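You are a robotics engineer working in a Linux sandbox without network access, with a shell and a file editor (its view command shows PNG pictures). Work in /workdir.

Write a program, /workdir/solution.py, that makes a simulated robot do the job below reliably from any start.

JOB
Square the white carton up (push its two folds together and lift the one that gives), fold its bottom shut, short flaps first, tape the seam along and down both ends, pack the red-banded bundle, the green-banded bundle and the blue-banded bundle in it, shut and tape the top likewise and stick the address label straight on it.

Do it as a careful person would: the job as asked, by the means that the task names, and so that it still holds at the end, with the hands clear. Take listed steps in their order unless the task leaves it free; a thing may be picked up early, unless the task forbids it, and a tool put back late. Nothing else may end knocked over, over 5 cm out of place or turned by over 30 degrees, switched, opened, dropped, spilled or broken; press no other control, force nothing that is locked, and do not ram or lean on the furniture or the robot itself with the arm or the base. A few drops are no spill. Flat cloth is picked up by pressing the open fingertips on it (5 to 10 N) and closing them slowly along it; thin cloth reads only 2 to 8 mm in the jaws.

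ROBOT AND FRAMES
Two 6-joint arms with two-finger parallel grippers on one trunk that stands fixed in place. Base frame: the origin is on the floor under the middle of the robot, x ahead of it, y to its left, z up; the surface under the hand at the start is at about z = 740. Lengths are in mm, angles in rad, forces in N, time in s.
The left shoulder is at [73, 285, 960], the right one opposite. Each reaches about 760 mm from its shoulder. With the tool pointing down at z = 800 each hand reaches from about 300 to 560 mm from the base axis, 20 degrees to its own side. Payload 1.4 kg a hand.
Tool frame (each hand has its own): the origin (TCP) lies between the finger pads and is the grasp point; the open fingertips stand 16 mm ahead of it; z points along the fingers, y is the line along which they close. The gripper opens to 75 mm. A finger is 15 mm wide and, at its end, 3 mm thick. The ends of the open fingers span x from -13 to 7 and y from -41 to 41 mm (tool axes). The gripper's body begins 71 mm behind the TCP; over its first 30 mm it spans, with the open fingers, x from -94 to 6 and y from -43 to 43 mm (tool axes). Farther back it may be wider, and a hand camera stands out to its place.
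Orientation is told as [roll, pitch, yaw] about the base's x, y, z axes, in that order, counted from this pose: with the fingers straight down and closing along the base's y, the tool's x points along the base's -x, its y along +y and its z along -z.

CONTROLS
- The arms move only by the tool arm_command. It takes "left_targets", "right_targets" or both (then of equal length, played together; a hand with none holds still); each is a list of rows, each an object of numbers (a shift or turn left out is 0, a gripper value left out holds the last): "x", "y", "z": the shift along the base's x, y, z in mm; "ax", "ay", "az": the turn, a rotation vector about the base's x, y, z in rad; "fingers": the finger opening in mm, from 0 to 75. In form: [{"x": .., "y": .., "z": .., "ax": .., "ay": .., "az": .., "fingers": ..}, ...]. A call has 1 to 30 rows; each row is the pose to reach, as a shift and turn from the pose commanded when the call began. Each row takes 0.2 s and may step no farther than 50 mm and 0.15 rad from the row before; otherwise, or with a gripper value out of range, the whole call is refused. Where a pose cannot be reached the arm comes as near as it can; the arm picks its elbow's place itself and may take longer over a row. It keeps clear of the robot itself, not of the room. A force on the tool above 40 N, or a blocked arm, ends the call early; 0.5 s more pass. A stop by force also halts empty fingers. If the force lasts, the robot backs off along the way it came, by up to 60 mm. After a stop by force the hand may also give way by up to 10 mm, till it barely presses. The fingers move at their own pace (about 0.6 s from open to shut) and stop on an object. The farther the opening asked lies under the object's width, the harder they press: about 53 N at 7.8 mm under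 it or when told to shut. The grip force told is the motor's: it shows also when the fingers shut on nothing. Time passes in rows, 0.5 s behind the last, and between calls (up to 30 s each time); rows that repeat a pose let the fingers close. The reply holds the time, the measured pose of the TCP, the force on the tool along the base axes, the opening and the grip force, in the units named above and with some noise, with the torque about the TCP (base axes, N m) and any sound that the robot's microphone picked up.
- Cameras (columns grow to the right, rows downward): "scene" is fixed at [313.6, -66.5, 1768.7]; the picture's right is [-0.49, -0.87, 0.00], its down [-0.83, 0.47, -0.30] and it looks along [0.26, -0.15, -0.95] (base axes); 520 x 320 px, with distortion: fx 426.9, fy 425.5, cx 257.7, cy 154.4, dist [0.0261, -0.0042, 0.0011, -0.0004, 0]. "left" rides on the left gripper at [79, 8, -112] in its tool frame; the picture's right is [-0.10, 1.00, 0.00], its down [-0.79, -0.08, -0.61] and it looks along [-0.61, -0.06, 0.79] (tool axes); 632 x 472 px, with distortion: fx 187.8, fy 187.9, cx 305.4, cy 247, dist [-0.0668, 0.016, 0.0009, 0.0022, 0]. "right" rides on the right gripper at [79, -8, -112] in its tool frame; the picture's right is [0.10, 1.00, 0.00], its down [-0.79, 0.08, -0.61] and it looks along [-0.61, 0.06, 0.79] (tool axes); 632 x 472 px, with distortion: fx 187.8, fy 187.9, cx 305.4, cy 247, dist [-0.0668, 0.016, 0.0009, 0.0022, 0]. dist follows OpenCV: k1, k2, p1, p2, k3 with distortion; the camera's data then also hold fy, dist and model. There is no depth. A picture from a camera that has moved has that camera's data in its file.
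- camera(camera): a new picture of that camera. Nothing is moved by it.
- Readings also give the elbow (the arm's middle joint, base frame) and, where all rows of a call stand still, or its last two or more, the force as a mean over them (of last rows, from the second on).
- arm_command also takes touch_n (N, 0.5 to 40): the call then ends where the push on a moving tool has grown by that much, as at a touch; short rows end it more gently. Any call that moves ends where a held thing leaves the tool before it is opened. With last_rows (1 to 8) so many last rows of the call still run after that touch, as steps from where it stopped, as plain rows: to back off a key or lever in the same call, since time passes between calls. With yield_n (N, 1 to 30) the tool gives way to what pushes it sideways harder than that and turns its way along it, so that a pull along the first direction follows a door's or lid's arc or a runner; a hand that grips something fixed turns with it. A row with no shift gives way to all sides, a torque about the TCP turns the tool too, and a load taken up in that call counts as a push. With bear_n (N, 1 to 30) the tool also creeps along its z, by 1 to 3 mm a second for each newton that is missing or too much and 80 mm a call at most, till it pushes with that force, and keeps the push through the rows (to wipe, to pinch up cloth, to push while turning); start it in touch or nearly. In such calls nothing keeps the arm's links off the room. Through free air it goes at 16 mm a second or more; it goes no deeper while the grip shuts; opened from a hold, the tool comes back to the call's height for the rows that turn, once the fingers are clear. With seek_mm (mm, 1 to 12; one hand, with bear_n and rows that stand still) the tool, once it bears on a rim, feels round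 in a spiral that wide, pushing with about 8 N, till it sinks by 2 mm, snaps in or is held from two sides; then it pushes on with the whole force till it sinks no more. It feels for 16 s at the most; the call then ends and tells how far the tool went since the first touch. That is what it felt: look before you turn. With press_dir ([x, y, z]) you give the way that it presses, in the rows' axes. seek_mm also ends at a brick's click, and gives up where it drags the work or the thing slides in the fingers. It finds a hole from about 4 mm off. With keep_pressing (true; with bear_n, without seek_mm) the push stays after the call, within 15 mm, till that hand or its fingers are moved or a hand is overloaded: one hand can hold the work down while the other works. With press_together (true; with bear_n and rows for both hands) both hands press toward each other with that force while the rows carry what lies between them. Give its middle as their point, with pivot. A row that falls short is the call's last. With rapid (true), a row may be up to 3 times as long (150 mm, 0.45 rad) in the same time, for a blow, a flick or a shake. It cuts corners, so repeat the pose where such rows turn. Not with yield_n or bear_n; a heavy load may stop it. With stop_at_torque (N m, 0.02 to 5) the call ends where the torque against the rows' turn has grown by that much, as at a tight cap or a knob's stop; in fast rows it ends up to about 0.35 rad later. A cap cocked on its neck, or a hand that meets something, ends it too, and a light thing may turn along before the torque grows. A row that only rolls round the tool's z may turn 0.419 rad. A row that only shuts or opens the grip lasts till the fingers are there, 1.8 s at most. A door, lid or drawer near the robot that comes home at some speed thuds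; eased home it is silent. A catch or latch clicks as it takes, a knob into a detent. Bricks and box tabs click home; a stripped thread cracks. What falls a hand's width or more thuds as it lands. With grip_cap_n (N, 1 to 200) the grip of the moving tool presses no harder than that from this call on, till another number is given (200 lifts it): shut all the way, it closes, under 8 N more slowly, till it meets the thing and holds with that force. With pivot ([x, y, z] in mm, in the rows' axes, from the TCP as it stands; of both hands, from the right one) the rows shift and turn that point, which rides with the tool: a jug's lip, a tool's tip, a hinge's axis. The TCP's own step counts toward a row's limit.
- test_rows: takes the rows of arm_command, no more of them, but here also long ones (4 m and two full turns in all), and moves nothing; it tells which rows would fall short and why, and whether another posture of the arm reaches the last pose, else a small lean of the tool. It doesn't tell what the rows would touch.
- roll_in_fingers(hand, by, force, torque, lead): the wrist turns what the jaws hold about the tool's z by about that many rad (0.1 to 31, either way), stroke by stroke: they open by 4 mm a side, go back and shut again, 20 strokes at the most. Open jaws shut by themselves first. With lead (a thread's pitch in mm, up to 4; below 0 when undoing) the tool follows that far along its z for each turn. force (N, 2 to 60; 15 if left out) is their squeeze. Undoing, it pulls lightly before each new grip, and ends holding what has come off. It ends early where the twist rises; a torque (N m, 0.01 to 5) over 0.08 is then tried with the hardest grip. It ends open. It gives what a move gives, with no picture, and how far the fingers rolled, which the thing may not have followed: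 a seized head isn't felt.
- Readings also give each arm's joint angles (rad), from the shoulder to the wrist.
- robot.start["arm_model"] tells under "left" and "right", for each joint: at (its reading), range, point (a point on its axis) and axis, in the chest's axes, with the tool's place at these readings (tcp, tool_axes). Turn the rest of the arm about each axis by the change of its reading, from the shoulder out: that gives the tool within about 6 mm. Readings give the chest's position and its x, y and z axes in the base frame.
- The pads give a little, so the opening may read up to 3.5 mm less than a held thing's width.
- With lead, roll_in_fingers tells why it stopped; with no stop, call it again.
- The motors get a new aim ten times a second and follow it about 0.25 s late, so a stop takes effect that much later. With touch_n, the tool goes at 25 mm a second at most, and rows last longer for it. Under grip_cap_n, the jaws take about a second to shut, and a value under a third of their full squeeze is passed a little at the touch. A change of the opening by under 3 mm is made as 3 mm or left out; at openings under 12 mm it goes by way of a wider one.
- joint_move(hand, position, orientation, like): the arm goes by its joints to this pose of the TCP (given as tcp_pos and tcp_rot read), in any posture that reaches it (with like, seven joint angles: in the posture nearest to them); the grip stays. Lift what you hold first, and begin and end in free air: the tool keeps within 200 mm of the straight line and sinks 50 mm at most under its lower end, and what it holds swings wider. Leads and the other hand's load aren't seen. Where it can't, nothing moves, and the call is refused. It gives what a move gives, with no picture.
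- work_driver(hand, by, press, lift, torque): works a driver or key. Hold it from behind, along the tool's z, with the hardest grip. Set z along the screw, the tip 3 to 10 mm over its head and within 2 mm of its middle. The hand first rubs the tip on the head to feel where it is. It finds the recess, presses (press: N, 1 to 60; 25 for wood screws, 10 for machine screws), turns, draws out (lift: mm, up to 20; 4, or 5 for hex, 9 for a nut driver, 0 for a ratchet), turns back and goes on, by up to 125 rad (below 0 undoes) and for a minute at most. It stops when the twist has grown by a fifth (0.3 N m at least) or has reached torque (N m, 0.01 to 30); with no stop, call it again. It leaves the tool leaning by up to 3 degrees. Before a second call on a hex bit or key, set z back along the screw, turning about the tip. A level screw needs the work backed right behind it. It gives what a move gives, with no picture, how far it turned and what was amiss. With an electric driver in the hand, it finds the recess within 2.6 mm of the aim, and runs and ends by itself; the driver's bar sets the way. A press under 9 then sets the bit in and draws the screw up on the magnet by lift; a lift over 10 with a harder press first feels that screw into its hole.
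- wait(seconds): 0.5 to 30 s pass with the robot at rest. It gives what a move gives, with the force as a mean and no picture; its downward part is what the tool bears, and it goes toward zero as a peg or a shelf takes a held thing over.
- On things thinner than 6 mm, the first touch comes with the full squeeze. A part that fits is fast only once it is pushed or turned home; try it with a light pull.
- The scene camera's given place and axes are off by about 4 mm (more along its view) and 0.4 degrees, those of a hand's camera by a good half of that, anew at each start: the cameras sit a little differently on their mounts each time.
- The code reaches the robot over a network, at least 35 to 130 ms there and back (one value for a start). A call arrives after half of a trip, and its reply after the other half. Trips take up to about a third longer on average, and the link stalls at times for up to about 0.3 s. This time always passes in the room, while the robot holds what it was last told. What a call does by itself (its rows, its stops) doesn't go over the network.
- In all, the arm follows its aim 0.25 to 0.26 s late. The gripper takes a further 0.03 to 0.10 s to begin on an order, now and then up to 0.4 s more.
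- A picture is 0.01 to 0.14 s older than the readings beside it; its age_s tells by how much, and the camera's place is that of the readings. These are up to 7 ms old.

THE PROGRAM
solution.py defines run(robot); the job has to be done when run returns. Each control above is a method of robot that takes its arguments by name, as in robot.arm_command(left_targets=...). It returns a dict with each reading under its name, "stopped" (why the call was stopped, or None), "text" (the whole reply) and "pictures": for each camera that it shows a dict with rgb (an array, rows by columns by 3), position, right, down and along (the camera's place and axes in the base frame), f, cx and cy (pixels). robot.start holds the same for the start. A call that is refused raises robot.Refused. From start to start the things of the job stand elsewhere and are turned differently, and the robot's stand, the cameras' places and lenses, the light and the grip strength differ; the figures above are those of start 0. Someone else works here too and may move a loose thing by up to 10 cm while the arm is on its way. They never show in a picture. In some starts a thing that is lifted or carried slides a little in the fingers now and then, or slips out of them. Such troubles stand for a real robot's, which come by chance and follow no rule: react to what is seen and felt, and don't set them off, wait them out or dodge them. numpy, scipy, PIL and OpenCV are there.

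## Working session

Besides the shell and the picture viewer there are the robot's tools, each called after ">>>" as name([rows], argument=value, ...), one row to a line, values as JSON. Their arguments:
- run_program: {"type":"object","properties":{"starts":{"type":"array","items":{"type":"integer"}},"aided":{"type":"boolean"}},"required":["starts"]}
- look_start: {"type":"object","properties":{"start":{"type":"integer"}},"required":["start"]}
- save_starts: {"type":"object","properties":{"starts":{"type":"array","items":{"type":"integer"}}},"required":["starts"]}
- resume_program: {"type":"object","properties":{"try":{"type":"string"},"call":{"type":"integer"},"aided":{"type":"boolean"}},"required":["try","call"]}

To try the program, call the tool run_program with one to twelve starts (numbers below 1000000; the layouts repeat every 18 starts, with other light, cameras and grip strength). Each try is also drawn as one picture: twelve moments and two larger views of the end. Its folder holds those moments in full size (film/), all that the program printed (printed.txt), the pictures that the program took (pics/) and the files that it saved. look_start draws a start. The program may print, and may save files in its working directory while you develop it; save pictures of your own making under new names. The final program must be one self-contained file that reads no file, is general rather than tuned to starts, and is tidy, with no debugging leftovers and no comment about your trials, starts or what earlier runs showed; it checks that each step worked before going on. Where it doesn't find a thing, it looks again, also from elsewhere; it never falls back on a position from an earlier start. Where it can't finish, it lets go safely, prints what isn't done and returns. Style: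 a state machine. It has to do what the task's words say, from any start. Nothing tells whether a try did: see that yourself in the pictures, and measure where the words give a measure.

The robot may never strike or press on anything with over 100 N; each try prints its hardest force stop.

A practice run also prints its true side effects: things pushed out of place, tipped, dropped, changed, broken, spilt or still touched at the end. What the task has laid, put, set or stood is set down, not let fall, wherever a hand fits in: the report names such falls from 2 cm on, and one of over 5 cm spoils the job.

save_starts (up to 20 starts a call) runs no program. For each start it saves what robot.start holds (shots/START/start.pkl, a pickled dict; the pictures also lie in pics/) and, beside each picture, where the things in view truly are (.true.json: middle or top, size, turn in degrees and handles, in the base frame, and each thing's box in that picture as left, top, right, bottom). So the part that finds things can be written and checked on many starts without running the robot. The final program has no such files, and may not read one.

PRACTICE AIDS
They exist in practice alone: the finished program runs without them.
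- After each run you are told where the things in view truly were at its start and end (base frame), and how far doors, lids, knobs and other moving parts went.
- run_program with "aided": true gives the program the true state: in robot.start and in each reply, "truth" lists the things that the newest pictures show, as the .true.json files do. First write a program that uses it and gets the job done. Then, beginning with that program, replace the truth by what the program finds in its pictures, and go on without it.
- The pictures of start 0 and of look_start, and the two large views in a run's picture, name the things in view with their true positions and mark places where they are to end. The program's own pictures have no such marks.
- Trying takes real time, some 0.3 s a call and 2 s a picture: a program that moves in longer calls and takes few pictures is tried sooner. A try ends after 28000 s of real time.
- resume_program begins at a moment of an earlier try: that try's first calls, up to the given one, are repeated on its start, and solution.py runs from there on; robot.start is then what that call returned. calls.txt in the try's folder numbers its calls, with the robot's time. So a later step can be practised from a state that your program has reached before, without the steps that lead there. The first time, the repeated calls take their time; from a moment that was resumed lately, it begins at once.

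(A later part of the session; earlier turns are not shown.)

```bash
cd /workdir && wc -l src/*.py && cat src/a_core.py src/b_body.py
```

```text
   341 src/a_core.py
   315 src/b_body.py
   287 src/c_see.py
   152 src/d_carton.py
   143 src/dbg.py
    16 src/e1.py
     7 src/e2.py
    19 src/e3.py
    11 src/e4.py
    19 src/e5.py
    17 src/e6.py
    17 src/e7.py
    15 src/e8.py
    18 src/e9.py
    74 src/e_things.py
   109 src/f_job.py
   119 src/g_survey.py
   148 src/h_bundles.py
   118 src/i_open.py
   187 src/j_stand.py
   129 src/k_shut.py
   155 src/l_gun.py
   170 src/l_tape.py
   108 src/m_flip.py
    59 src/n_pack.py
   218 src/o_label.py
    28 src/w_run.py
     9 src/x_label.py
  3008 total
import math
from collections import Counter

import cv2
import numpy as np
from scipy.ndimage import map_coordinates, uniform_filter
from scipy.spatial.transform import Rotation

X, Y, Z = np.eye(3)
TABLE = 740.0
DEG = math.pi / 180


class Failed(Exception):
    """A step could not be done."""


# ---------------------------------------------------------------- geometry

def norm(v):
    return np.linalg.norm(v, axis=-1)


def unit(v):
    v = np.asarray(v, float)
    return v / norm(v)[..., None]


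def turn(v):
    """Rotation matrix of a rotation vector (or of an array of them)."""
    return Rotation.from_rotvec(np.asarray(v, float)).as_matrix()


def turn_of(R):
    return Rotation.from_matrix(R).as_rotvec()


def about(axis, angle):
    """Rotation matrices about one unit axis."""
    K = np.array([[0, -axis[2], axis[1]], [axis[2], 0, -axis[0]], [-axis[1], axis[0], 0]], float)
    angle = np.asarray(angle, float)[..., None, None]
    return np.eye(3) + np.sin(angle) * K + (1 - np.cos(angle)) * (K @ K)


def wrap(angle):
    return (angle + math.pi) % (2 * math.pi) - math.pi


def axes(z, x=None, y=None):
    """Rotation matrix with this z axis and, as nearly as can be, this x or y axis."""
    z = unit(z)
    if x is None:
        x = np.cross(y, z)
    x = unit(x - z * np.dot(x, z))
    return np.column_stack([x, np.cross(z, x), z])


class Pose:
    """A rigid placement; p and R may carry leading array dimensions."""

    def __init__(self, p=(0, 0, 0), R=np.eye(3)):
        self.p, self.R = np.array(p, float), np.array(R, float)
        if self.p.shape != self.R.shape[:-1]:
            self.p = self.p + np.zeros(self.R.shape[:-1])
            self.R = self.R + np.zeros(self.p.shape + (3,))

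    def __matmul__(self, other):
        return Pose(self.p + (self.R @ other.p[..., None])[..., 0], self.R @ other.R)

    def __add__(self, shift):
        return Pose(self.p + shift, self.R)

    def __getitem__(self, index):
        return Pose(self.p[index], self.R[index])

    def inverse(self):
        back = np.swapaxes(self.R, -1, -2)
        return Pose(-(back @ self.p[..., None])[..., 0], back)

    def at(self, points):
        """Points of this frame in the outer frame."""
        points = np.asarray(points, float)
        if points.ndim == 1:
            return self.R @ points + self.p
        return points @ np.swapaxes(self.R, -1, -2) + self.p[..., None, :]

    def local(self, points):
        return (np.asarray(points, float) - self.p) @ self.R

    def nudged(self, change):
        """Shifted by change[:3] and turned by change[3:] (degrees), both in its own axes."""
        return self @ Pose(change[:3], turn(np.asarray(change[3:6]) * DEG))

    def toward(self, other, part):
        return Pose(self.p + part * (other.p - self.p), turn(part * turn_of(other.R @ self.R.T)) @ self.R)

    def gap(self, other):
        return norm(other.p - self.p), norm(turn_of(other.R @ self.R.T))


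def stack(poses):
    return Pose([pose.p for pose in poses], [pose.R for pose in poses])


def join(*arrays):
    return Pose(np.concatenate([poses.p for poses in arrays]), np.concatenate([poses.R for poses in arrays]))


def placed(spot, R, point):
    """The pose in orientation R (or an array of them) that puts a point of its own on a spot."""
    return Pose(spot - R @ np.asarray(point, float), R)


def grid(*values):
    """Every combination of the values, one to a row."""
    return np.stack(np.meshgrid(*values, indexing='ij'), -1).reshape(-1, len(values)).astype(float)


def span(reach, step):
    """Values about a step apart, from -reach to reach."""
    return np.linspace(-reach, reach, 2 * round(reach / step) + 1)


def slid(pose, change):
    """A pose shifted along the base's x and y and turned about the upright (degrees); or an array of such."""
    change = np.asarray(change, float)
    return Pose(pose.p + change[..., :3] * [1, 1, 0], about(Z, change[..., 2] * DEG) @ pose.R)


def flat_pose(x, y, yaw, z=TABLE):
    return Pose([x, y, z], about(Z, yaw))


def yaw_of(pose):
    return math.atan2(pose.R[1, 0], pose.R[0, 0])


class Block:
    """An oriented box that the arms keep clear of."""

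    def __init__(self, pose, size):
        self.pose, self.half = pose, np.asarray(size, float) / 2

    def distance(self, points):
        d = np.abs(self.pose.local(points)) - self.half
        return norm(np.maximum(d, 0)) + np.minimum(d.max(-1), 0)

    def hides(self, eye, points):
        """Which of the points lie behind the block, seen from the eye."""
        origin, way = self.pose.local(eye), (points - eye) @ self.pose.R + 1e-9
        a, b = (-self.half - origin) / way, (self.half - origin) / way
        enter, leave = np.minimum(a, b).max(-1), np.maximum(a, b).min(-1)
        return (enter < leave) & (leave > 0) & (enter < 1 - 5 / norm(way))


def block(pose, low, high):
    low, high = np.array(low, float), np.array(high, float)
    return Block(pose @ Pose((low + high) / 2), high - low)


def solve(residual, x, prior, scale, rounds=5):
    """Robust least squares; prior holds each unknown's spread about zero. Gives them and their doubt."""
    x, prior = np.array(x, float), np.asarray(prior, float)
    for k in range(rounds):
        r = residual(x)
        if k % 3 == 0:
            J = np.array([(residual(x + 0.01 * e) - r) / 0.01 for e in np.eye(len(x))]).T
        width = scale * max(1.0, 2.0 ** (rounds - 3 - k))
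        weight = 1 / (width ** 2 + r ** 2)
        H = J.T @ (J * weight[:, None]) + np.diag(prior ** -2.0)
        x -= np.linalg.solve(H, J.T @ (weight * r) + x / prior ** 2)
    return x, np.sqrt(np.diag(np.linalg.inv(H)))


# ---------------------------------------------------------------- arm model

LOW = np.array([-2.583, -1.536, 0.035, -1.536, 0.035, -2.059])
HIGH = np.array([3.019, 2.059, 3.054, 1.536, 3.107, 2.059])
STIFFNESS = np.array([80, 80, 80, 10, 10, 10.0])               # N m per rad, of the joint servos
FLEX = np.array([0.08, 0.08, 0.03, 0.35, 0.35, 0.35]) * DEG    # rad per N m, unseen by the encoders
PLAY = np.array([0, 0, 0, 0.13, 0.13, 0]) * DEG
UPPER_ARM, FOREARM, ELBOW_BEND = 264.0, math.hypot(245, 60), math.atan2(60, 245)
WRIST_TO_TOOL = np.array([44.0, 0, 166.3])
LINK_RADII = (42, 42, 52, 48, 44, 40, 40, 42, 42, 33, 34)       # balls in the upper arm, the forearm and the wrist
LINKS = len(LINK_RADII)
TIP = np.array([0, 0, 16.0])
READ_UPRIGHT = np.diag([-1.0, 1.0, -1.0])
TILTS = turn(sorted((tilt for tilt in grid(*[span(18, 3) * DEG] * 3) if norm(tilt) < 20 * DEG), key=norm))


def hand_balls(opening):
    """The gripper and its camera as balls (x, y, z, radius) in the tool frame."""
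    balls = []
    for side in (1, -1):
        for z, xs, r in ((14, (-6, 4), 2), (5, (-13, -4, 4), 3), (-7, (-22, -9, 3), 4.5), (-21, (-32, -15, 1), 7),
                         (-37, (-46, -24, -2), 10), (-58, (-80, -55, -30, -5), 14)):
            balls += [(x, side * (opening / 2 + r), z, r) for x in xs]
        balls += [(x, side * 26, -86, 19) for x in (-77, -44, -11)]
    balls += [(x, 0, -86, 19) for x in (-77, -11)] + [(-44, 0, z, 35) for z in (-120, -155, -190)]
    balls += [(10, 0, -125, 14), (40, 0, -125, 14), (82, -9, -120, 24), (82, 9, -120, 24)]
    return np.array(balls, float)


class Arm:
    """One arm: its kinematics, what was last read from it, and how far these readings are off."""

    def __init__(self, name):
        self.name, self.side = name, 1 if name == 'left' else -1
        self.base = np.array([60.0, 300.0 * self.side, 960.0])
        self.tool_axes = np.array([[1.0, 0, 0], [0, 0, -self.side], [0, self.side, 0]])
        self.errors = np.zeros(15)      # joint zeros (deg), base shift (mm), camera mount (mm, deg)
        self.fingers = 75.0
        self.hold()
        self.trim = np.zeros(6)
        self.q = self.read = self.sent = self.aim = self.force = self.opening = self.squeeze = self.mount = None

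    def hold(self, grip=None, balls=(), weight=0.0):
        """Notes what the hand holds: the tool's pose in its frame, balls that fill it, and its weight."""
        self.load, self.held = np.reshape(balls, (-1, 4)).astype(float), 0.0 if grip is None else self.opening
        self.weight = (0.0, TIP)
        if grip is not None:
            self.load[:, :3] = grip.local(self.load[:, :3])
            self.weight = (weight, grip.local(0 * X))

    def chain(self, q):
        """Tool pose, joint places and joint axes for joint angles (or an array of them)."""
        q = np.asarray(q, float)
        R0 = about(Z, -self.side * q[..., 0])
        R1, R2, R3 = (R0 @ about(Y, q[..., 1:k].sum(-1)) for k in (2, 3, 4))
        R4 = R3 @ about(-self.side * X, q[..., 4])
        R = R4 @ about(Y, q[..., 5]) @ self.tool_axes
        shoulder = self.base + 20 * R0[..., 0]
        elbow = shoulder + UPPER_ARM * R1[..., 2]
        wrist = elbow + R2 @ np.array([-60.0, 0, 245])
        cross = wrist + 74 * R3[..., 2]
        places = np.stack([shoulder - 20 * R0[..., 0], shoulder, elbow, wrist, cross, cross], -2)
        ways = np.stack([-self.side * R0[..., 2], R0[..., 1], R0[..., 1], R0[..., 1],
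                         -self.side * R3[..., 0], R4[..., 1]], -2)
        return Pose(cross + R @ WRIST_TO_TOOL, R), places, ways

    def tool(self, q):
        return self.chain(q)[0]

    @staticmethod
    def outreach(q):
        """How far the wrist's crossing lies in front of the arm's first axis; 0 for an elbow near straight."""
        upper, fore = q[..., 1], q[..., 1] + q[..., 2] - ELBOW_BEND
        out = 20 + UPPER_ARM * np.sin(upper) + FOREARM * np.sin(fore) + 74 * np.sin(q[..., 1:4].sum(-1))
        return out * (fore - upper > 0.2)

    def joints(self, pose):
        """Joint angles for a tool pose (or an array of them), and their least room to a limit."""
        d = pose.p - pose.R @ WRIST_TO_TOOL - self.base
        heading = np.arctan2(d[..., 1], d[..., 0])
        R = about(Z, -heading) @ pose.R
        q4 = np.arccos(np.clip(-self.side * R[..., 1, 2], -1, 1))
        pitch = np.arctan2(R[..., 0, 2], R[..., 2, 2])
        roll = about(-self.side * X, -q4) @ about(Y, -pitch) @ R @ self.tool_axes.T
        out = np.hypot(d[..., 0], d[..., 1]) - 20 - 74 * np.sin(pitch)
        up = d[..., 2] - 74 * np.cos(pitch)
        c = (out ** 2 + up ** 2 - UPPER_ARM ** 2 - FOREARM ** 2) / (2 * UPPER_ARM * FOREARM)
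        bend = np.arccos(np.clip(c, -1, 1))
        q1 = np.arctan2(out, up) - np.arctan2(FOREARM * np.sin(bend), UPPER_ARM + FOREARM * np.cos(bend))
        q2 = bend + ELBOW_BEND
        q = np.stack([-self.side * heading, q1, q2, wrap(pitch - q1 - q2), q4,
                      np.arctan2(roll[..., 0, 2], roll[..., 0, 0])], -1)
        room = np.minimum(np.minimum(q - LOW, HIGH - q).min(-1), bend - 0.25 - 3 * np.maximum(c - 1, 0))
        return q, room

    def torques(self, q, force, point):
        """Joint torques (N m) that a force at a point of the tool gives."""
        tool, places, ways = self.chain(q)
        levers = tool.at(point)[..., None, :] - places
        return (ways * np.cross(levers, np.asarray(force)[..., None, :])).sum(-1) / 1000

    def give(self, q, torque):
        """How far the command has to lie off the tool for these torques."""
        return norm(self.tool(q + torque / STIFFNESS).p - self.tool(q).p)

    def sag(self, q, outside=0.0):
        """How far the links bend beyond the encoders, under their weight and outside torques."""
        tool, places, ways = self.chain(q)
        masses = ((1.24, (places[1] + places[2]) / 2), (0.85, (places[2] + places[3]) / 2),
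                  (0.46, 0.3 * places[3] + 0.7 * places[4]), (0.35, tool.at([-44, 0, -160])),
                  (0.6, tool.at([-35, 0, -90])))
        torque = np.zeros(6) + outside
        for k, (mass, centre) in enumerate(masses):
            torque[:k + 2] += (ways * np.cross(centre - places, -9.81e-3 * mass * Z)).sum(-1)[:k + 2]
        return FLEX * torque + PLAY * np.tanh(torque / 0.05)

    def order(self, q, torque=0.0):
        """The joint command that holds the arm at q, carries its load and exerts these torques."""
        torque = torque + self.torques(q, self.weight[0] * Z, self.weight[1])
        return q - self.sag(q, -torque) + torque / STIFFNESS + self.trim

    def row(self, pose, fingers):
        """A row of arm_command that leads to a pose."""
        values = np.r_[pose.p - self.sent.p, turn_of(pose.R @ self.sent.R.T)]
        row = dict(zip(('x', 'y', 'z', 'ax', 'ay', 'az'), map(float, values)))
        if fingers is not None:
            row['fingers'] = self.fingers = float(fingers)
        return row

    def bent(self):
        """The joints as read, with the bending that the present load gives."""
        strain = self.q - self.joints(self.sent)[0]
        strain -= np.clip(strain, -0.7 * DEG, 0.7 * DEG)
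        return self.q + self.sag(self.q, strain * STIFFNESS)

    def true_pose(self, bent=None, errors=None):
        bent = self.bent() if bent is None else bent
        errors = self.errors if errors is None else errors
        return self.tool(bent + errors[:6] * DEG) + errors[6:9]

    def reach(self, pose):
        """The readings at which the tool truly stands at this pose, and their room to the limits."""
        q, room = self.joints(pose + -self.errors[6:9])
        q = q - self.errors[:6] * DEG
        return q, np.minimum(room, np.minimum(q - LOW, HIGH - q).min(-1))

    def attainable(self, pose, point=TIP):
        """A pose, tilted about a point of the tool as little as it takes to be within reach."""
        if self.reach(pose)[1] > -0.015:
            return pose
        poses = placed(pose.at(point), TILTS @ pose.R, point)
        fit = self.reach(poses)[1] > 0
        if not fit.any():
            raise Failed(f'the {self.name} arm cannot reach {np.round(pose.p)}')
        return poses[fit.argmax()]

    def balls(self, q, opening=None, load=None, as_read=False):
        """Centres and radii of balls that fill the arm and its load, for readings q."""
        errors = self.errors * (not as_read)
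        tool, places, ways = self.chain(np.asarray(q) + errors[:6] * DEG)
        hand = np.vstack([hand_balls(self.fingers if opening is None else opening),
                          self.load if load is None else load])
        links = [places[..., a, :] * (1 - t) + places[..., a + 1, :] * t
                 for a, t in ((1, 0.45), (1, 0.7), (1, 1), (2, 0.25), (2, 0.5), (2, 0.75), (3, 0.6))]
< truncated lines 369-406 >
... spots.T
    gaps = np.sqrt(np.maximum(squares, 0)) - np.resize(padded(others[1]), len(spots)) - padded(radii)[:, None]
    return gaps.min((-1, -2))


class Step:
    """Where the tool is to be, the force that it is to exert at a point of it, and the opening."""

    def __init__(self, pose, push=None, fingers=None, point=TIP):
        self.pose, self.push, self.fingers, self.point = pose, push, fingers, point


def lag(arm):
    """How far the working point of a tool stands off its aim."""
    return arm.true_pose().at(arm.aim.point) - arm.aim.pose.at(arm.aim.point)


class Body:
    """Both arms, moved in terms of where the tools truly are."""

    def __init__(self, robot):
        self.robot = robot
        self.left, self.right = Arm('left'), Arm('right')
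        self.arms = (self.left, self.right)
        self.things = {}
        self.random = np.random.default_rng(1)
        self.note(robot.start)
        for arm in self.arms:
            arm.fingers = min(arm.opening, 75.0)
            self.rebase(arm)

    def other(self, arm):
        return self.right if arm is self.left else self.left

    def note(self, reply):
        for arm in self.arms:
            if arm.name + '_tcp_pos' in reply:
                R = Rotation.from_euler('xyz', reply[arm.name + '_tcp_rot']).as_matrix() @ READ_UPRIGHT
                arm.read = Pose(reply[arm.name + '_tcp_pos'], R)
                arm.q = arm.joints(arm.read)[0]
                arm.force = np.array(reply[arm.name + '_contact_force'], float)
                arm.opening, arm.squeeze = reply[arm.name + '_opening'], reply[arm.name + '_grasp_force']
        return reply

    def rebase(self, arm):
        """Takes the pose as read for the commanded one, as the robot does after a stop."""
        arm.sent, arm.trim = arm.read, np.zeros(6)
        arm.aim = Step(arm.true_pose())

    def command(self, arm, step):
        """The joint command that brings about a step."""
        q = arm.reach(step.pose)[0]
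        torque = np.zeros(6) if step.push is None else arm.torques(q, step.push, step.point)
        behind = 0 if arm.aim.push is None else np.clip(-lag(arm) @ unit(arm.aim.push + 1e-9), 0, 15)
        return arm.order(q, torque / max(arm.give(q, torque) / (MOST_GIVE - behind), 1))

    def play(self, paths, **options):
        """Sends rows of (joint command, opening), 30 to a call. Gives the reason of a stop, or None."""
        rows = {arm: [(arm.sent, None)] for arm in paths}
        for k in range(max(map(len, paths.values()))):
            aims = {arm: path[min(k, len(path) - 1)] for arm, path in paths.items()}
            legs = {arm: (rows[arm][-1][0], arm.tool(np.clip(q, LOW, HIGH))) for arm, (q, _) in aims.items()}
            count = max(1, math.ceil(max(np.max(np.divide(a.gap(b), (49, 0.147))) for a, b in legs.values())))
            for arm, (a, b) in legs.items():
                rows[arm] += [(a.toward(b, (n + 1) / count), aims[arm][1]) for n in range(count)]
        for first in range(1, len(rows[arm]), 30):
            targets = {}
            for arm, own in rows.items():
                targets[arm.name + '_targets'] = [arm.row(*aim) for aim in own[first:first + 30]]
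                arm.sent = own[first:first + 30][-1][0]
            reply = self.note(self.robot.arm_command(**targets, **options))
            stopped = reply['stopped'] or next((key for key in reply if 'out of reach' in key), None)
            if stopped:
                for arm in paths:
                    self.rebase(arm)
            for arm in paths:
                if arm.opening < 0.7 * arm.held:
                    arm.hold()
                    raise Failed(f'something has slipped from the {arm.name} hand')
            if stopped:
                return stopped
        return None

    def follow(self, steps, speed=120.0, **options):
        """Takes one or both tools along straight lines through their steps, in time with each other."""
        steps = {arm: [Step(arm.attainable(step.pose, step.point), step.push, step.fingers, step.point) for step in own]
                 for arm, own in steps.items()}
        paths = {arm: [] for arm in steps}
        before = {arm: (arm.aim.pose, arm.joints(arm.sent)[0]) for arm in steps}
        for k in range(max(map(len, steps.values()))):
            legs, count = {}, 1
            for arm, own in steps.items():
                step = own[min(k, len(own) - 1)]
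                (start, q0), q1 = before[arm], self.command(arm, step)
                legs[arm] = (start, step, q0 - arm.reach(start)[0], q1 - arm.reach(step.pose)[0])
                for mm, rad in (start.gap(step.pose), arm.tool(q0).gap(arm.tool(q1))):
                    count = max(count, math.ceil(max(mm, 200 * rad) / min(0.2 * speed, 40)),
                                math.ceil(rad / 0.12))
                strain = norm(arm.tool(q1).p - step.pose.p) - norm(arm.tool(q0).p - start.p)
                count = max(count, math.ceil(strain / 6))
                before[arm] = (step.pose, q1)
            for arm, (start, step, extra0, extra1) in legs.items():
                for part in np.arange(1, count + 1) / count:
                    q = arm.reach(start.toward(step.pose, part))[0]
                    paths[arm].append((q + extra0 + part * (extra1 - extra0), step.fingers))
        for arm, own in steps.items():
            arm.aim = own[-1]
        stopped = self.play(paths, **options)
        if stopped and 'touch_n' not in options:
            raise Failed('a move was cut short: ' + stopped)
        return stopped

    def move(self, arm, pose, fingers=None, push=None, point=TIP, speed=120.0, **options):
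        return self.follow({arm: [Step(pose, push, fingers, point)]}, speed, **options)

    def shift(self, arm, by, **options):
        return self.move(arm, arm.aim.pose + by, **options)

    def grip(self, arm, fingers, **options):
        """Opens or shuts the fingers where they are, and gives the opening reached."""
        if fingers > 0:
            arm.hold()
        self.play({arm: [(arm.joints(arm.sent)[0], fingers)] * 2}, **options)
        return arm.opening

    def settle(self, arm, within=0.8, tries=3):
        """Works off what joint friction leaves between the aim and the tool, in free air."""
        for _ in range(tries):
            now = arm.true_pose()
            if norm(now.at(TIP) - arm.aim.pose.at(TIP)) < within:
                break
            arm.trim = np.clip(arm.trim + arm.reach(arm.aim.pose)[0] - arm.reach(now)[0], -0.04, 0.04)
            self.follow({arm: [arm.aim]})

    # ------------------------------------------------------------ finding a way

    @staticmethod
    def body_room(arm, q, opening=None, load=None):
        """The least distance of the arm at readings q from the trunk and from its own upper links."""
        centres, radii = arm.balls(q, opening, load, as_read=True)
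        least = (SHELF.distance(centres[..., 3:, :]) - radii[3:] + 7 * (radii[3:] < 8)).min(-1)
        for part in (MAST, *FEET):
            least = np.minimum(least, (part.distance(centres[..., 6:, :]) - radii[6:]).min(-1) - 4)
        own = norm(centres[..., LINKS:, None, :] - centres[..., None, :5, :]) - radii[LINKS:, None] - (70, 70, 52, 28, 24)
        shoulder = norm(centres[..., LINKS:, :] - arm.base) - radii[LINKS:] - 75
        return np.minimum(least, np.minimum(own.min((-1, -2)), shoulder.min(-1)))

    def clearance(self, arm, q, opening=None, load=None, ignore=(), other_q=None, touching=False):
        """The least distance of the arm at readings q from the table, the things and the robot."""
        centres, radii = arm.balls(q, opening, load)
        if touching:
            radii[LINKS:LINKS + len(NEAR_TIP)] -= NEAR_TIP
        least = np.minimum((centres[..., 2] - radii).min(-1) - TABLE, self.body_room(arm, q, opening, load))
        for name, thing in self.things.items():
            if not name.startswith(tuple(ignore)):
                least = np.minimum(least, (thing.distance(centres) - radii).min(-1))
        if 'arm' not in ignore:
            other = self.other(arm)
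            places = [other.q, other.joints(other.sent)[0]] if other_q is None else other_q
            least = np.minimum(least, apart((centres, radii), other.balls(places)))
        return least

    def rate(self, arm, poses, push=None, point=TIP, **options):
        """Scores an array of poses by their room to the joint limits and to things; below 0 is unfit."""
        q, room = arm.reach(poses)
        score = np.minimum(room / 0.15, 1)
        fit = room > 0
        if fit.any():
            parts = np.array_split(q[fit], fit.sum() // 300 + 1)
            free = np.concatenate([self.clearance(arm, part, **options) for part in parts])
            if push is not None:
                sent = q[fit] + arm.torques(q[fit], np.broadcast_to(push, poses.p.shape)[fit], point) / STIFFNESS
                free = np.minimum(free, self.body_room(arm, sent, options.get('opening')))
            score[fit] = np.minimum(score[fit], free / 20)
        return score

    @staticmethod
    def sequence(scores, turns=TURNS, stiff=0.5):
        """The numbers of the orientations, one for each array of scores, that score best and differ least."""
        fit = [np.flatnonzero(score > max(score.max() - 0.6, -0.5)) for score in scores]
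        if not all(map(len, fit)):
            raise Failed('no posture fits')
        cost, came = (1 - scores[0][fit[0]]) ** 2, []
        for score, before, now in zip(scores[1:], fit, fit[1:]):
            apart = (3 - turns[now].reshape(-1, 9) @ turns[before].reshape(-1, 9).T)    # about the angle squared
            total = cost + stiff * apart * (1 + 4 * apart)
            came.append(total.argmin(1))
            cost = total.min(1) + (1 - score[now]) ** 2
        path = [int(cost.argmin())]
        for back in came[::-1]:
            path.append(back[path[-1]])
        chosen = [among[k] for among, k in zip(fit, path[::-1])]
        return chosen, min(score[k] for score, k in zip(scores, chosen))

    def way(self, arm, goal, margin, ignore, barred):
        """Corners of a free path in joint space from the arm's aim to the goal, shunning barred postures."""
        start = arm.reach(arm.aim.pose)[0]
        ends = np.array([start, goal])
        at_ends = np.minimum(self.clearance(arm, ends, ignore=ignore) - 1, margin)
        lever = np.array([550, 550, 420, 260, 190, 120])
        least_out = min(arm.outreach(ends).min() - 20, 110)

        def free(a, b):
            q = np.linspace(a, b, int(np.abs(b - a) @ lever / 14) + 2)
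            away = norm((q[:, None] - ends) * lever)
            need = np.minimum(margin, (at_ends + 0.12 * away).min(-1))
            if any((norm((q - one) * lever) < np.minimum(away.min(-1), 110)).any() for one in barred):
                return False
            return (arm.outreach(q) >= least_out).all() and all(
                (self.clearance(arm, q[k::4], ignore=ignore) >= need[k::4]).all() for k in range(min(4, len(q))))

        if free(start, goal):
            return [start, goal]
        trees = [[(start, None)], [(goal, None)]]
        for tree, end in zip(trees, ends):
            tool = arm.tool(end)
            for retreat in (Z, -tool.R[:, 2], unit(Z - tool.R[:, 2] + 1e-6)):
                parent = 0
                for q, room in zip(*arm.joints(stack([tool + far * retreat for far in (40, 80, 130)]))):
                    if room < 0 or not free(tree[parent][0], q):
                        break
                    tree.append((q, parent))
                    parent = len(tree) - 1
        for k in range(1500):
            spread = 0.25 + k / 500
            target = np.clip(start + self.random.random() * (goal - start) + self.random.normal(0, spread, 6),
                             LOW + 0.05, HIGH - 0.05)
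            target[0] = np.clip(target[0], ends[:, 0].min() - 0.5, ends[:, 0].max() + 0.5)
            joined = []
            for tree in (trees if k % 2 else trees[::-1]):
                near = int(norm((np.array([node[0] for node in tree]) - target) * lever).argmin())
                if not joined:
                    target = tree[near][0] + (target - tree[near][0]) * min(
                        1.0, self.random.uniform(40, 200) / norm((target - tree[near][0]) * lever))
                if not free(tree[near][0], target):
                    break
                tree.append((target, near))
                joined.append(tree)
            if len(joined) == 2:
                halves = []
                for tree in trees:
                    index, half = len(tree) - 1, []
                    while index is not None:
                        half.append(tree[index][0])
                        index = tree[index][1]
                    halves.append(half)
                path = halves[0][::-1] + halves[1][1:]
                for _ in range(40):
                    i, j = sorted(self.random.integers(0, len(path) - 1, 2))
                    a, b = (path[n] + self.random.random() * (path[n + 1] - path[n]) for n in (i, j))
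                    if i < j and free(a, b):
                        path[i + 1:j + 1] = [a, b]
                return path
        raise Failed(f'no free way for the {arm.name} arm')

    def travel(self, arm, pose, fingers=None, margin=18.0, ignore=(), pace=1.0):
        """Goes to a pose through free air, around whatever is known to be in the way."""
        pose, barred = arm.attainable(pose), []
        goal = arm.reach(pose)[0]
        for _ in range(3):
            corners = self.way(arm, goal, margin + 12 * len(barred), ignore, barred)
            dense = np.vstack([np.linspace(a, b, int(np.abs(b - a).max() / 0.004) + 2)
                               for a, b in zip(corners, corners[1:])])
            if not self.run_along(arm, dense, fingers, pace):
                arm.aim = Step(pose)
                return
            barred.append(arm.q)
            reached = int(norm(dense - arm.q).argmin())
            self.run_along(arm, dense[max(reached - 45, 0):reached + 1][::-1], None, pace)
        raise Failed(f'the {arm.name} arm is stopped on its way')

    def run_along(self, arm, dense, fingers, pace):
        """Plays a densely given path in joint space, easing in and out."""
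        tools = arm.tool(np.vstack([dense[:1], dense]))
        angles = norm(turn_of(tools.R[1:] @ np.swapaxes(tools.R[:-1], -1, -2)))
        rows = np.cumsum(np.maximum(norm(np.diff(tools.p, axis=0)) / ROW_MM, angles / ROW_RAD)) / pace
        marks = np.linspace(0, rows[-1], math.ceil(rows[-1]) + 1)
        marks = np.r_[marks[min(1, len(marks) - 1)] / 2, marks[1:-1], max(rows[-1] - 0.2, 0), rows[-1]]
        arm.trim, arm.aim = np.zeros(6), Step(arm.true_pose(dense[-1]))
        path = [dense[min(np.searchsorted(rows, mark), len(dense) - 1)] for mark in np.sort(marks)]
        return self.play({arm: [(arm.order(q), fingers) for q in path]})
```

```bash
cd /workdir && cat src/f_job.py src/w_run.py src/dbg.py src/e4.py mk.sh go.sh p.sh
```

```text
# ---------------------------------------------------------------- the robot at its job

class Job(Body):
    """The robot, with what it knows of the things of its job."""

    def __init__(self, robot):
        super().__init__(robot)
        self.table = self.flat = self.carton = self.gun = self.gun_home = self.gun_hold = None
        self.label = self.label_hold = self.label_place = None
        self.bundles, self.packed = {}, []

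    def note_bundle(self, colour, pose):
        self.bundles[colour], self.things['bundle ' + colour] = pose, bundle_block(pose)

    def note_gun(self, pose):
        self.gun = pose
        self.things |= gun_blocks(pose)

    def note_label(self, pose):
        self.label = pose
        self.things |= {'label sheet': block(pose, (-38, -57, -2), (38, 57, 2)),
                        'feeder head': block(pose, (-28, -25, -40), (28, 85, 0)),
                        'feeder foot': block(pose, (-60, -25, -75), (60, 85, -40))}

    def note_flat(self, pose):
        self.flat, self.things['carton'] = pose, block(pose, (-185, -127, 0), (185, 127, 12))

    def note_carton(self, carton):
        self.carton = carton
        self.things |= carton.blocks()

    def forget(self, name):
        self.things = {other: thing for other, thing in self.things.items() if not other.startswith(name)}

    def table_room(self, points, ignore, overhang=10):
        """How far sets of points keep from the things on the table and, less strictly, from its edges."""
        least = np.minimum((self.table.local(points)[..., :2] + [0, overhang]).min(-1), SHELF.distance(points))
        for name, thing in self.things.items():
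            if not name.startswith(ignore):
                least = np.minimum(least, thing.distance(points))
        return least.min(-1)

    def rest(self, arm):
        """Draws an arm back over its own base."""
        pose = arm.tool([0.25 if arm is self.left else -0.55, -0.25, 1.45, 1.35, math.pi / 2, 0])
        if max(np.multiply(arm.aim.pose.gap(pose), (1, 100))) > 25:
            self.travel(arm, pose)

    def make_way(self, arm, postures):
        """Draws an arm back, clear of some postures that the other is about to take."""
        q = grid(np.arange(-0.9, 0.31, 0.15), (-0.25, -0.5), (1.45, 1.75), [1.35], [math.pi / 2], [0])
        room = np.minimum(self.clearance(arm, q, other_q=postures), 45)
        self.travel(arm, arm.tool(q[(room - 5 * norm(q - arm.q)).argmax()]))

    def shot(self, arm):
        picture = self.note(self.robot.camera(camera=arm.name))['pictures'][arm.name]
        arm.mount = mount_of(arm, picture)
        return Shot(self, arm, picture)

    def see_hold(self, arm, outline, hold, balls, doubt):
        """Sees how a thing lies in the hand."""
        arm.hold(hold, weight=arm.weight[0])
        seen = locate_held(self.shot(arm), outline, hold, doubt)
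        arm.hold(seen, balls, arm.weight[0])
        self.trace('hold', seen.p, turn_of(seen.R @ hold.R.T) / DEG)
        return seen

    def in_view(self, arm, poses, points):
        """The part of some points that a hand's camera would see, for an array of tool poses."""
        cameras = poses @ arm.mount
        eyes = cameras.p[:, None]
        rays, length = unit(points - eyes), norm(points - eyes)
        local = rays @ cameras.R
        seen = (np.abs(local[..., :2]) < [1.45, 1.15] * local[..., 2:]).all(-1)
        for one in self.arms:
            centres, radii = one.balls(one.reach(poses)[0] if one is arm else one.q)
            apart = norm(centres - eyes)[:, None]
            behind = rays @ np.swapaxes(centres - eyes, -1, -2) > np.sqrt(np.abs(apart ** 2 - (radii + 6) ** 2))
            seen &= ~(behind & (apart > radii + 26) & (apart < length[..., None] + radii)).any(-1)
        for thing in (SHELF, *self.things.values()):
            seen &= ~thing.hides(eyes, points)
        return seen.mean(-1)

    def viewpoints(self, arm, points, distances, slant=0.55, side=Z, count=6000):
        """Free tool poses that look at some points from a range of distances and from one side, up to a cosine.

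        Gives them with their fitness and the part of the points in view.
        """
        turns = Rotation.from_quat(self.random.normal(size=(count, 4))).as_matrix()
        sights = (turns @ unit([-0.15, 0, 1] + self.random.normal(0, (0.1, 0.25, 0), (count, 3)))[..., None])[..., 0]
        eyes = points.mean(0) - self.random.uniform(*distances, (count, 1)) * sights
        poses = Pose(eyes - turns @ arm.mount.p, turns)
        poses = poses[(-sights @ side > slant) & (arm.reach(poses)[1] > 0.1)]
        fitness = self.rate(arm, poses)
        if not (fitness > 0.6).any():
            raise Failed(f'the {arm.name} arm finds no place to look from')
        return poses[fitness > 0.6], fitness[fitness > 0.6], self.in_view(arm, poses[fitness > 0.6], points)

    def look_from(self, arm, points, distances=(200, 330), slant=0.6, afresh=False, side=Z):
        """Takes a picture of some points from a good place, near to where the arm is or (afresh) unlike it."""
        poses, fitness, part = self.viewpoints(arm, points, distances, slant, side)
        effort = np.abs(arm.reach(poses)[0] - arm.q).max(-1)
        self.travel(arm, poses[(part + 0.3 * fitness - (-0.1 if afresh else 0.12) * effort).argmax()])
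        return self.shot(arm)

    def nearer_arm(self, point):
        return self.left if point[1] > 0 else self.right


# ---------------------------------------------------------------- the state machine

PATIENCE = 3


def run(robot):
    work(Job(robot), survey)


def work(job, state):
    failures, visits = Counter(), Counter()
    while state:
        visits[state] += 1
        try:
            if visits[state] > 14:
                raise Failed('it does not get on')
            state = enter(job, state)
        except (Failed, job.robot.Refused) as reason:
            failures[state] += 1
            print(f'{state.__name__}: {reason}')
            if failures[state] > PATIENCE:
                return


def enter(job, state):
    return state(job)


import pickle, time, os, base64, zlib
np.set_printoptions(precision=2, suppress=True, linewidth=200)
TRUTH, BASE, STATE, DRY = {}, 0, None, 'DRY' in os.environ
def keep(name, what):
    with open(name, 'ab') as f: pickle.dump(what, f)
_note = Body.note
def note(self, reply):
    self.reply = reply; self.calls = getattr(self, 'calls', BASE - 1) + 1
    keep('log.pkl', {k: v for k, v in reply.items() if k not in ('pictures', 'arm_model')})
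    for t in reply.get('truth') or []: TRUTH[t['name']] = t
    if reply.get('stopped'): print("STOP", self.calls, reply['stopped'][:150])
    for k in reply:
        if 'out of reach' in k: print("SHORT", self.calls, k[:5], reply[k])
    for l in reply.get('text', '').split('\n'):
        if 'leant' in l: print("LEAN", self.calls, l[4:9], l.split(',')[-1], l[10:18])
    if reply.get('heard', 'rip').replace('rip', '').strip(', '): print("HEARD", self.calls, reply['heard'])
    return _note(self, reply)
Body.note = note
def plain(o, top=False):
    if isinstance(o, Arm) and not top: return ('@arm', o.name)
    if isinstance(o, (Body, np.random.Generator, Shot)) and not top: return ('@body',)
    if callable(o): return ('@f', o.__name__)
    if type(o).__name__ in globals() and hasattr(o, '__dict__') and isinstance(globals()[type(o).__name__], type):
        return ('@', type(o).__name__, {k: plain(v) for k, v in o.__dict__.items() if k not in ('robot', 'reply', 'random', 'calls')})
    if isinstance(o, dict): return ('@d', [(plain(k), plain(v)) for k, v in o.items()])
    if isinstance(o, list): return [plain(v) for v in o]
    if isinstance(o, tuple): return ('@t', [plain(v) for v in o])
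    return o
def unplain(o, b):
    if isinstance(o, list): return [unplain(v, b) for v in o]
    if not isinstance(o, tuple): return o
    if o[0] == '@arm': return getattr(b, o[1])
    if o[0] == '@body': return None
    if o[0] == '@f': return globals()[o[1]]
    if o[0] == '@t': return tuple(unplain(v, b) for v in o[1])
    if o[0] == '@d': return {unplain(k, b): unplain(v, b) for k, v in o[1]}
    c = globals()[o[1]]; x = c.__new__(c); x.__dict__.update({k: unplain(v, b) for k, v in o[2].items()}); return x
def frozen(b): return dict(arms=[plain(a, True) for a in b.arms], job=plain(b, True), truth=dict(TRUTH))
def thaw(b, s):
    for a, d in zip(b.arms, s['arms']): a.__dict__.update(unplain(d, b).__dict__)
    b.__dict__.update(unplain(s['job'], b).__dict__); TRUTH.update({**s['truth'], **TRUTH})
def dump(b, tag=None): keep('state.pkl', (b.calls, tag, pickle.dumps(frozen(b))))
def restore(b):
    thaw(b, pickle.loads(zlib.decompress(base64.b64decode(STATE))))
    if DRY: b.robot.P = {a.name: (a.sent.p, a.sent.R) for a in b.arms}
_shot = Job.shot
def shot_(self, arm):
    s = _shot(self, arm); s.call = self.calls; s.truth = {t['name']: t for t in self.reply.get('truth') or []}
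    pic = {k: v for k, v in self.reply['pictures'][arm.name].items() if k != 'rgb'}
    keep('shots.pkl', (self.calls, arm.name, pic, frozen(self), s.truth)); return s
Job.shot = shot_
def true_flat(T=None):
    T = T or TRUTH; lw, bw = T['white carton left wall'], T['white carton back wall']
    x = unit((np.array(bw['pivot']) - lw['pivot']) * [1, 1, 0]); c = np.array(bw['pivot']) - 185.3 * x
    return flat_pose(c[0], c[1], math.atan2(x[1], x[0]))
def true_pose_of(name, T=None):
    t = (T or TRUTH)[name]; return flat_pose(*t['centre'][:2], t['yaw'] * DEG)
def off(A, B, turn_=360):
    return '(%.0f %.0f %.1f)' % (*(A.p - B.p)[:2], ((yaw_of(A) - yaw_of(B)) / DEG + turn_ / 2) % turn_ - turn_ / 2)
def why(b, arm, pose, **kw):
    q, room = arm.reach(pose); out = {'room': round(float(room), 2)}
    names = list(b.things) + ['arm']
    for n in names:
        c = float(b.clearance(arm, q, ignore=tuple(m for m in names if m != n), touching=True, **kw))
        base = float(b.clearance(arm, q, ignore=tuple(names), touching=True, **kw))
        if c < base - 1e-6 and c < 20: out[n] = round(c)
    out['base'] = round(base); print('why', arm.name, out, np.round(q, 2))
def true_box(T):
    """The carton as the truth has it, upright, or None"""
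    K = Carton(Pose()); A, B = [], []
    th = [t['now'] if 'back' not in n else 180 - t['now'] for U in (T, TRUTH) for n, t in U.items() if 'wall' in n and 'now' in t]
    if not th: return None
    K.skew = (90 - th[0]) * DEG
    for side in SIDES:
        ts = {'front': 'back', 'back': 'front'}.get(side, side); t = T.get(f'white carton {ts} wall')
        if t: A.append(K.wall(side).at([0, 0, 1.5])); B.append(t['centre'])
        for end, e in ((1, 'top'), (-1, 'bottom')):
            n = f'white carton {ts} {e} flap'; t = T.get(n) or TRUTH.get(n)
            if t: K.angles[side, end] = t['now'] * DEG
            if n in T: A.append(K.flap(side, end).at([0, 38.5, 1.5])); B.append(t['centre'])
    if len(A) < 3: return None
    A, B = np.array(A), np.array(B); R = Rotation.align_vectors(B - B.mean(0), A - A.mean(0))[0].as_matrix()
    K.pose = Pose(B.mean(0) - R @ A.mean(0), R); fit_ = np.abs(K.pose.at(A) - B).max()
    if abs(R[2, 2]) > 0.7: K = K.righted()
    K.fit = fit_; K.n = len(A); return K
def box_text(K):
    if K is None: return 'no box'
    P = K.pose; fl = ' '.join(f"{s[0].upper()}{a / DEG:.0f}" for (s, e), a in K.angles.items() if e > 0) + ''.join(f" {s[0]}{a / DEG:.0f}" for (s, e), a in K.angles.items() if e < 0 and 3 < abs(a / DEG) < 86)
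    return f"{np.round(P.p)} yaw {yaw_of(P) / DEG:.0f} {'' if P.R[2, 2] > 0.9995 else np.round(P.R[2], 2)} th {90 - K.skew / DEG:.0f} {fl}" + (f" fit {K.fit:.0f}" if getattr(K, 'fit', 0) > 4 else '')
def kdiff(K, T):
    if T is None: return '?'
    d = K.pose.p - T.pose.p
    return f"({d[0]:.0f} {d[1]:.0f} {d[2]:.0f} y{wrap(yaw_of(K.pose) - yaw_of(T.pose)) / DEG:.1f} s{(K.skew - T.skew) / DEG:.0f} " + ' '.join(f'{(K.angles[s, 1] - T.angles[s, 1]) / DEG:.0f}' for s in SIDES) + ')'
def now(b): return {t['name']: t for t in b.reply.get('truth') or []}
def show_box(b, tag=''): print(f"[{b.calls}] {tag} {box_text(true_box(now(b)))}")
def brief(b, arm, F=None, point=TIP):
    F = F or Pose(); p = arm.true_pose()
    print(f"   {arm.name[0]} {np.round(F.local(p.at(point)))} off{np.round((p.at(point) - arm.aim.pose.at(point)) @ F.R)} F{np.round(-arm.force @ F.R)}")
UNTIL = ()
def enter(job, state):
    dump(job, state.__name__); print(f'[{job.calls}] ->', state.__name__, f"t={job.reply.get('t', 0):.0f} real={time.time() - T0:.0f}")
    try: return None if state.__name__ in UNTIL else state(job)
    except Failed:
        import traceback; print('  at:', ' < '.join(f'{t.name}:{(t.line or "")[:50]}' for t in traceback.extract_tb(__import__('sys').exc_info()[2])[1:3])); raise
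T0 = time.time()
def resumed(robot):
    job = Job(robot)
    if STATE: restore(job)
    for a in job.arms: a.__dict__.setdefault('held', 0.0)
    job.__dict__.setdefault('packed', [])
    if 'label feeder' in job.things: job.forget('label'); job.note_label(job.label)
    return job
def traced(name, text):
    f = globals()[name]
    def g(*a, **k):
        r = f(*a, **k); print('  ', name, text(r, *a, **k)); return r
    g.__name__ = name; globals()[name] = g
def bundle_off(c, P): return 'None' if not P else off(P, true_pose_of(c + '-banded bundle'), 180) if c + '-banded bundle' in TRUTH else '?'
if DRY:
    def locate_bundle(shots, colour, pose, reach, **k): return pose
    def locate(shots, outline, pose, *a, **k): return pose, 1.0
    def locate_carton(shot, carton, *a, **k): return carton, 1.0
    def locate_held(shot, outline, hold, doubt, arm=None): return hold + 0
    def locate_label(shots, pose, reach): return pose
    def fit_carton(shot, carton, *a, **k): return carton, 1.0
def trace(self, *tag):
    K = true_box(now(self)); R = (K or Carton(Pose())).pose.R
    print(f"   [{self.calls}]", *tag, '|', box_text(K), '|', *[a.name[0] + ','.join(f'{v:.0f}' for v in lag(a) @ R) for a in self.arms], *label_text(now(self), K))
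def label_text(T, K):
    t = T.get('address label')
    if not t or not K or norm((np.array(t['centre']) - K.pose.p)[:2]) > 110: return []
    return ['| label', np.round(K.lid.local(t['centre'])), round((t['yaw'] - yaw_of(K.pose) / DEG) % 180 - 90), t.get('tilt')]
Job.trace = trace
def run(robot):
    job = resumed(robot)
    try: main(job)
    finally: dump(job, 'end'); print('end', job.calls); print(' ' * 2500)
if DRY:
    _tp = Arm.true_pose
    Arm.true_pose = lambda self, bent=None, errors=None: self.aim.pose if bent is None and self.aim else _tp(self, bent, errors)
PATIENCE = 1
PATIENCE = 0
traced('sight_carton', lambda r, job, s, *a, **k: f'{s.call}{s.arm.name[0]} {r and kdiff(r, true_box(s.truth))}')
traced('find_carton', lambda r, job, *a, **k: kdiff(r, true_box(now(job))))
def true_gun(T): return true_pose_of('red tape gun', T) @ Pose([31.4, 6.2, 29])
traced('locate', lambda r, shots, o, *a, **k: f"{shots[0].call} {r[1]:.2f} " + (f"{off(r[0], true_gun(shots[0].truth))} z{r[0].p[2] - GUN_HEIGHT:.0f}" if o is GUN and 'red tape gun' in shots[0].truth else
       f"{off(r[0], true_pose_of('address label', shots[0].truth), 180)} z{r[0].p[2] - shots[0].truth['address label']['centre'][2]:.0f}" if o is LABEL and 'address label' in shots[0].truth else ''))
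def main(job):
    work(job, globals()[{'take_label': 'reach_label'}.get(FIRST, FIRST) if BASE == 744 else FIRST] if STATE else survey)
UNTIL = ()
if DRY:
    def check_tape(job): return return_gun if job.carton.taped else turn_over
#!/bin/bash
python3 /workdir/mk.py "$@"
#!/bin/bash
# go.sh eN.py RUN CALL : build and dry-run
cd /workdir; ./mk.sh $1 $2 $3 && timeout 550 python3 dry.py $2 $3 2>&1 | cut -c1-180 | grep -v '^ *$' | tail -${4:-12}
#!/bin/bash
# p.sh RUN [lines] [width]: the tails of what the tries of a run printed
for d in $(ls -d /workdir/runs/$1* | sort -V); do echo "== $(basename $d)"; grep -v '^ *$' $d/printed.txt | sed "s,  *, ,g" | cut -c1-${3:-230} | tail -${2:-6}; done
```

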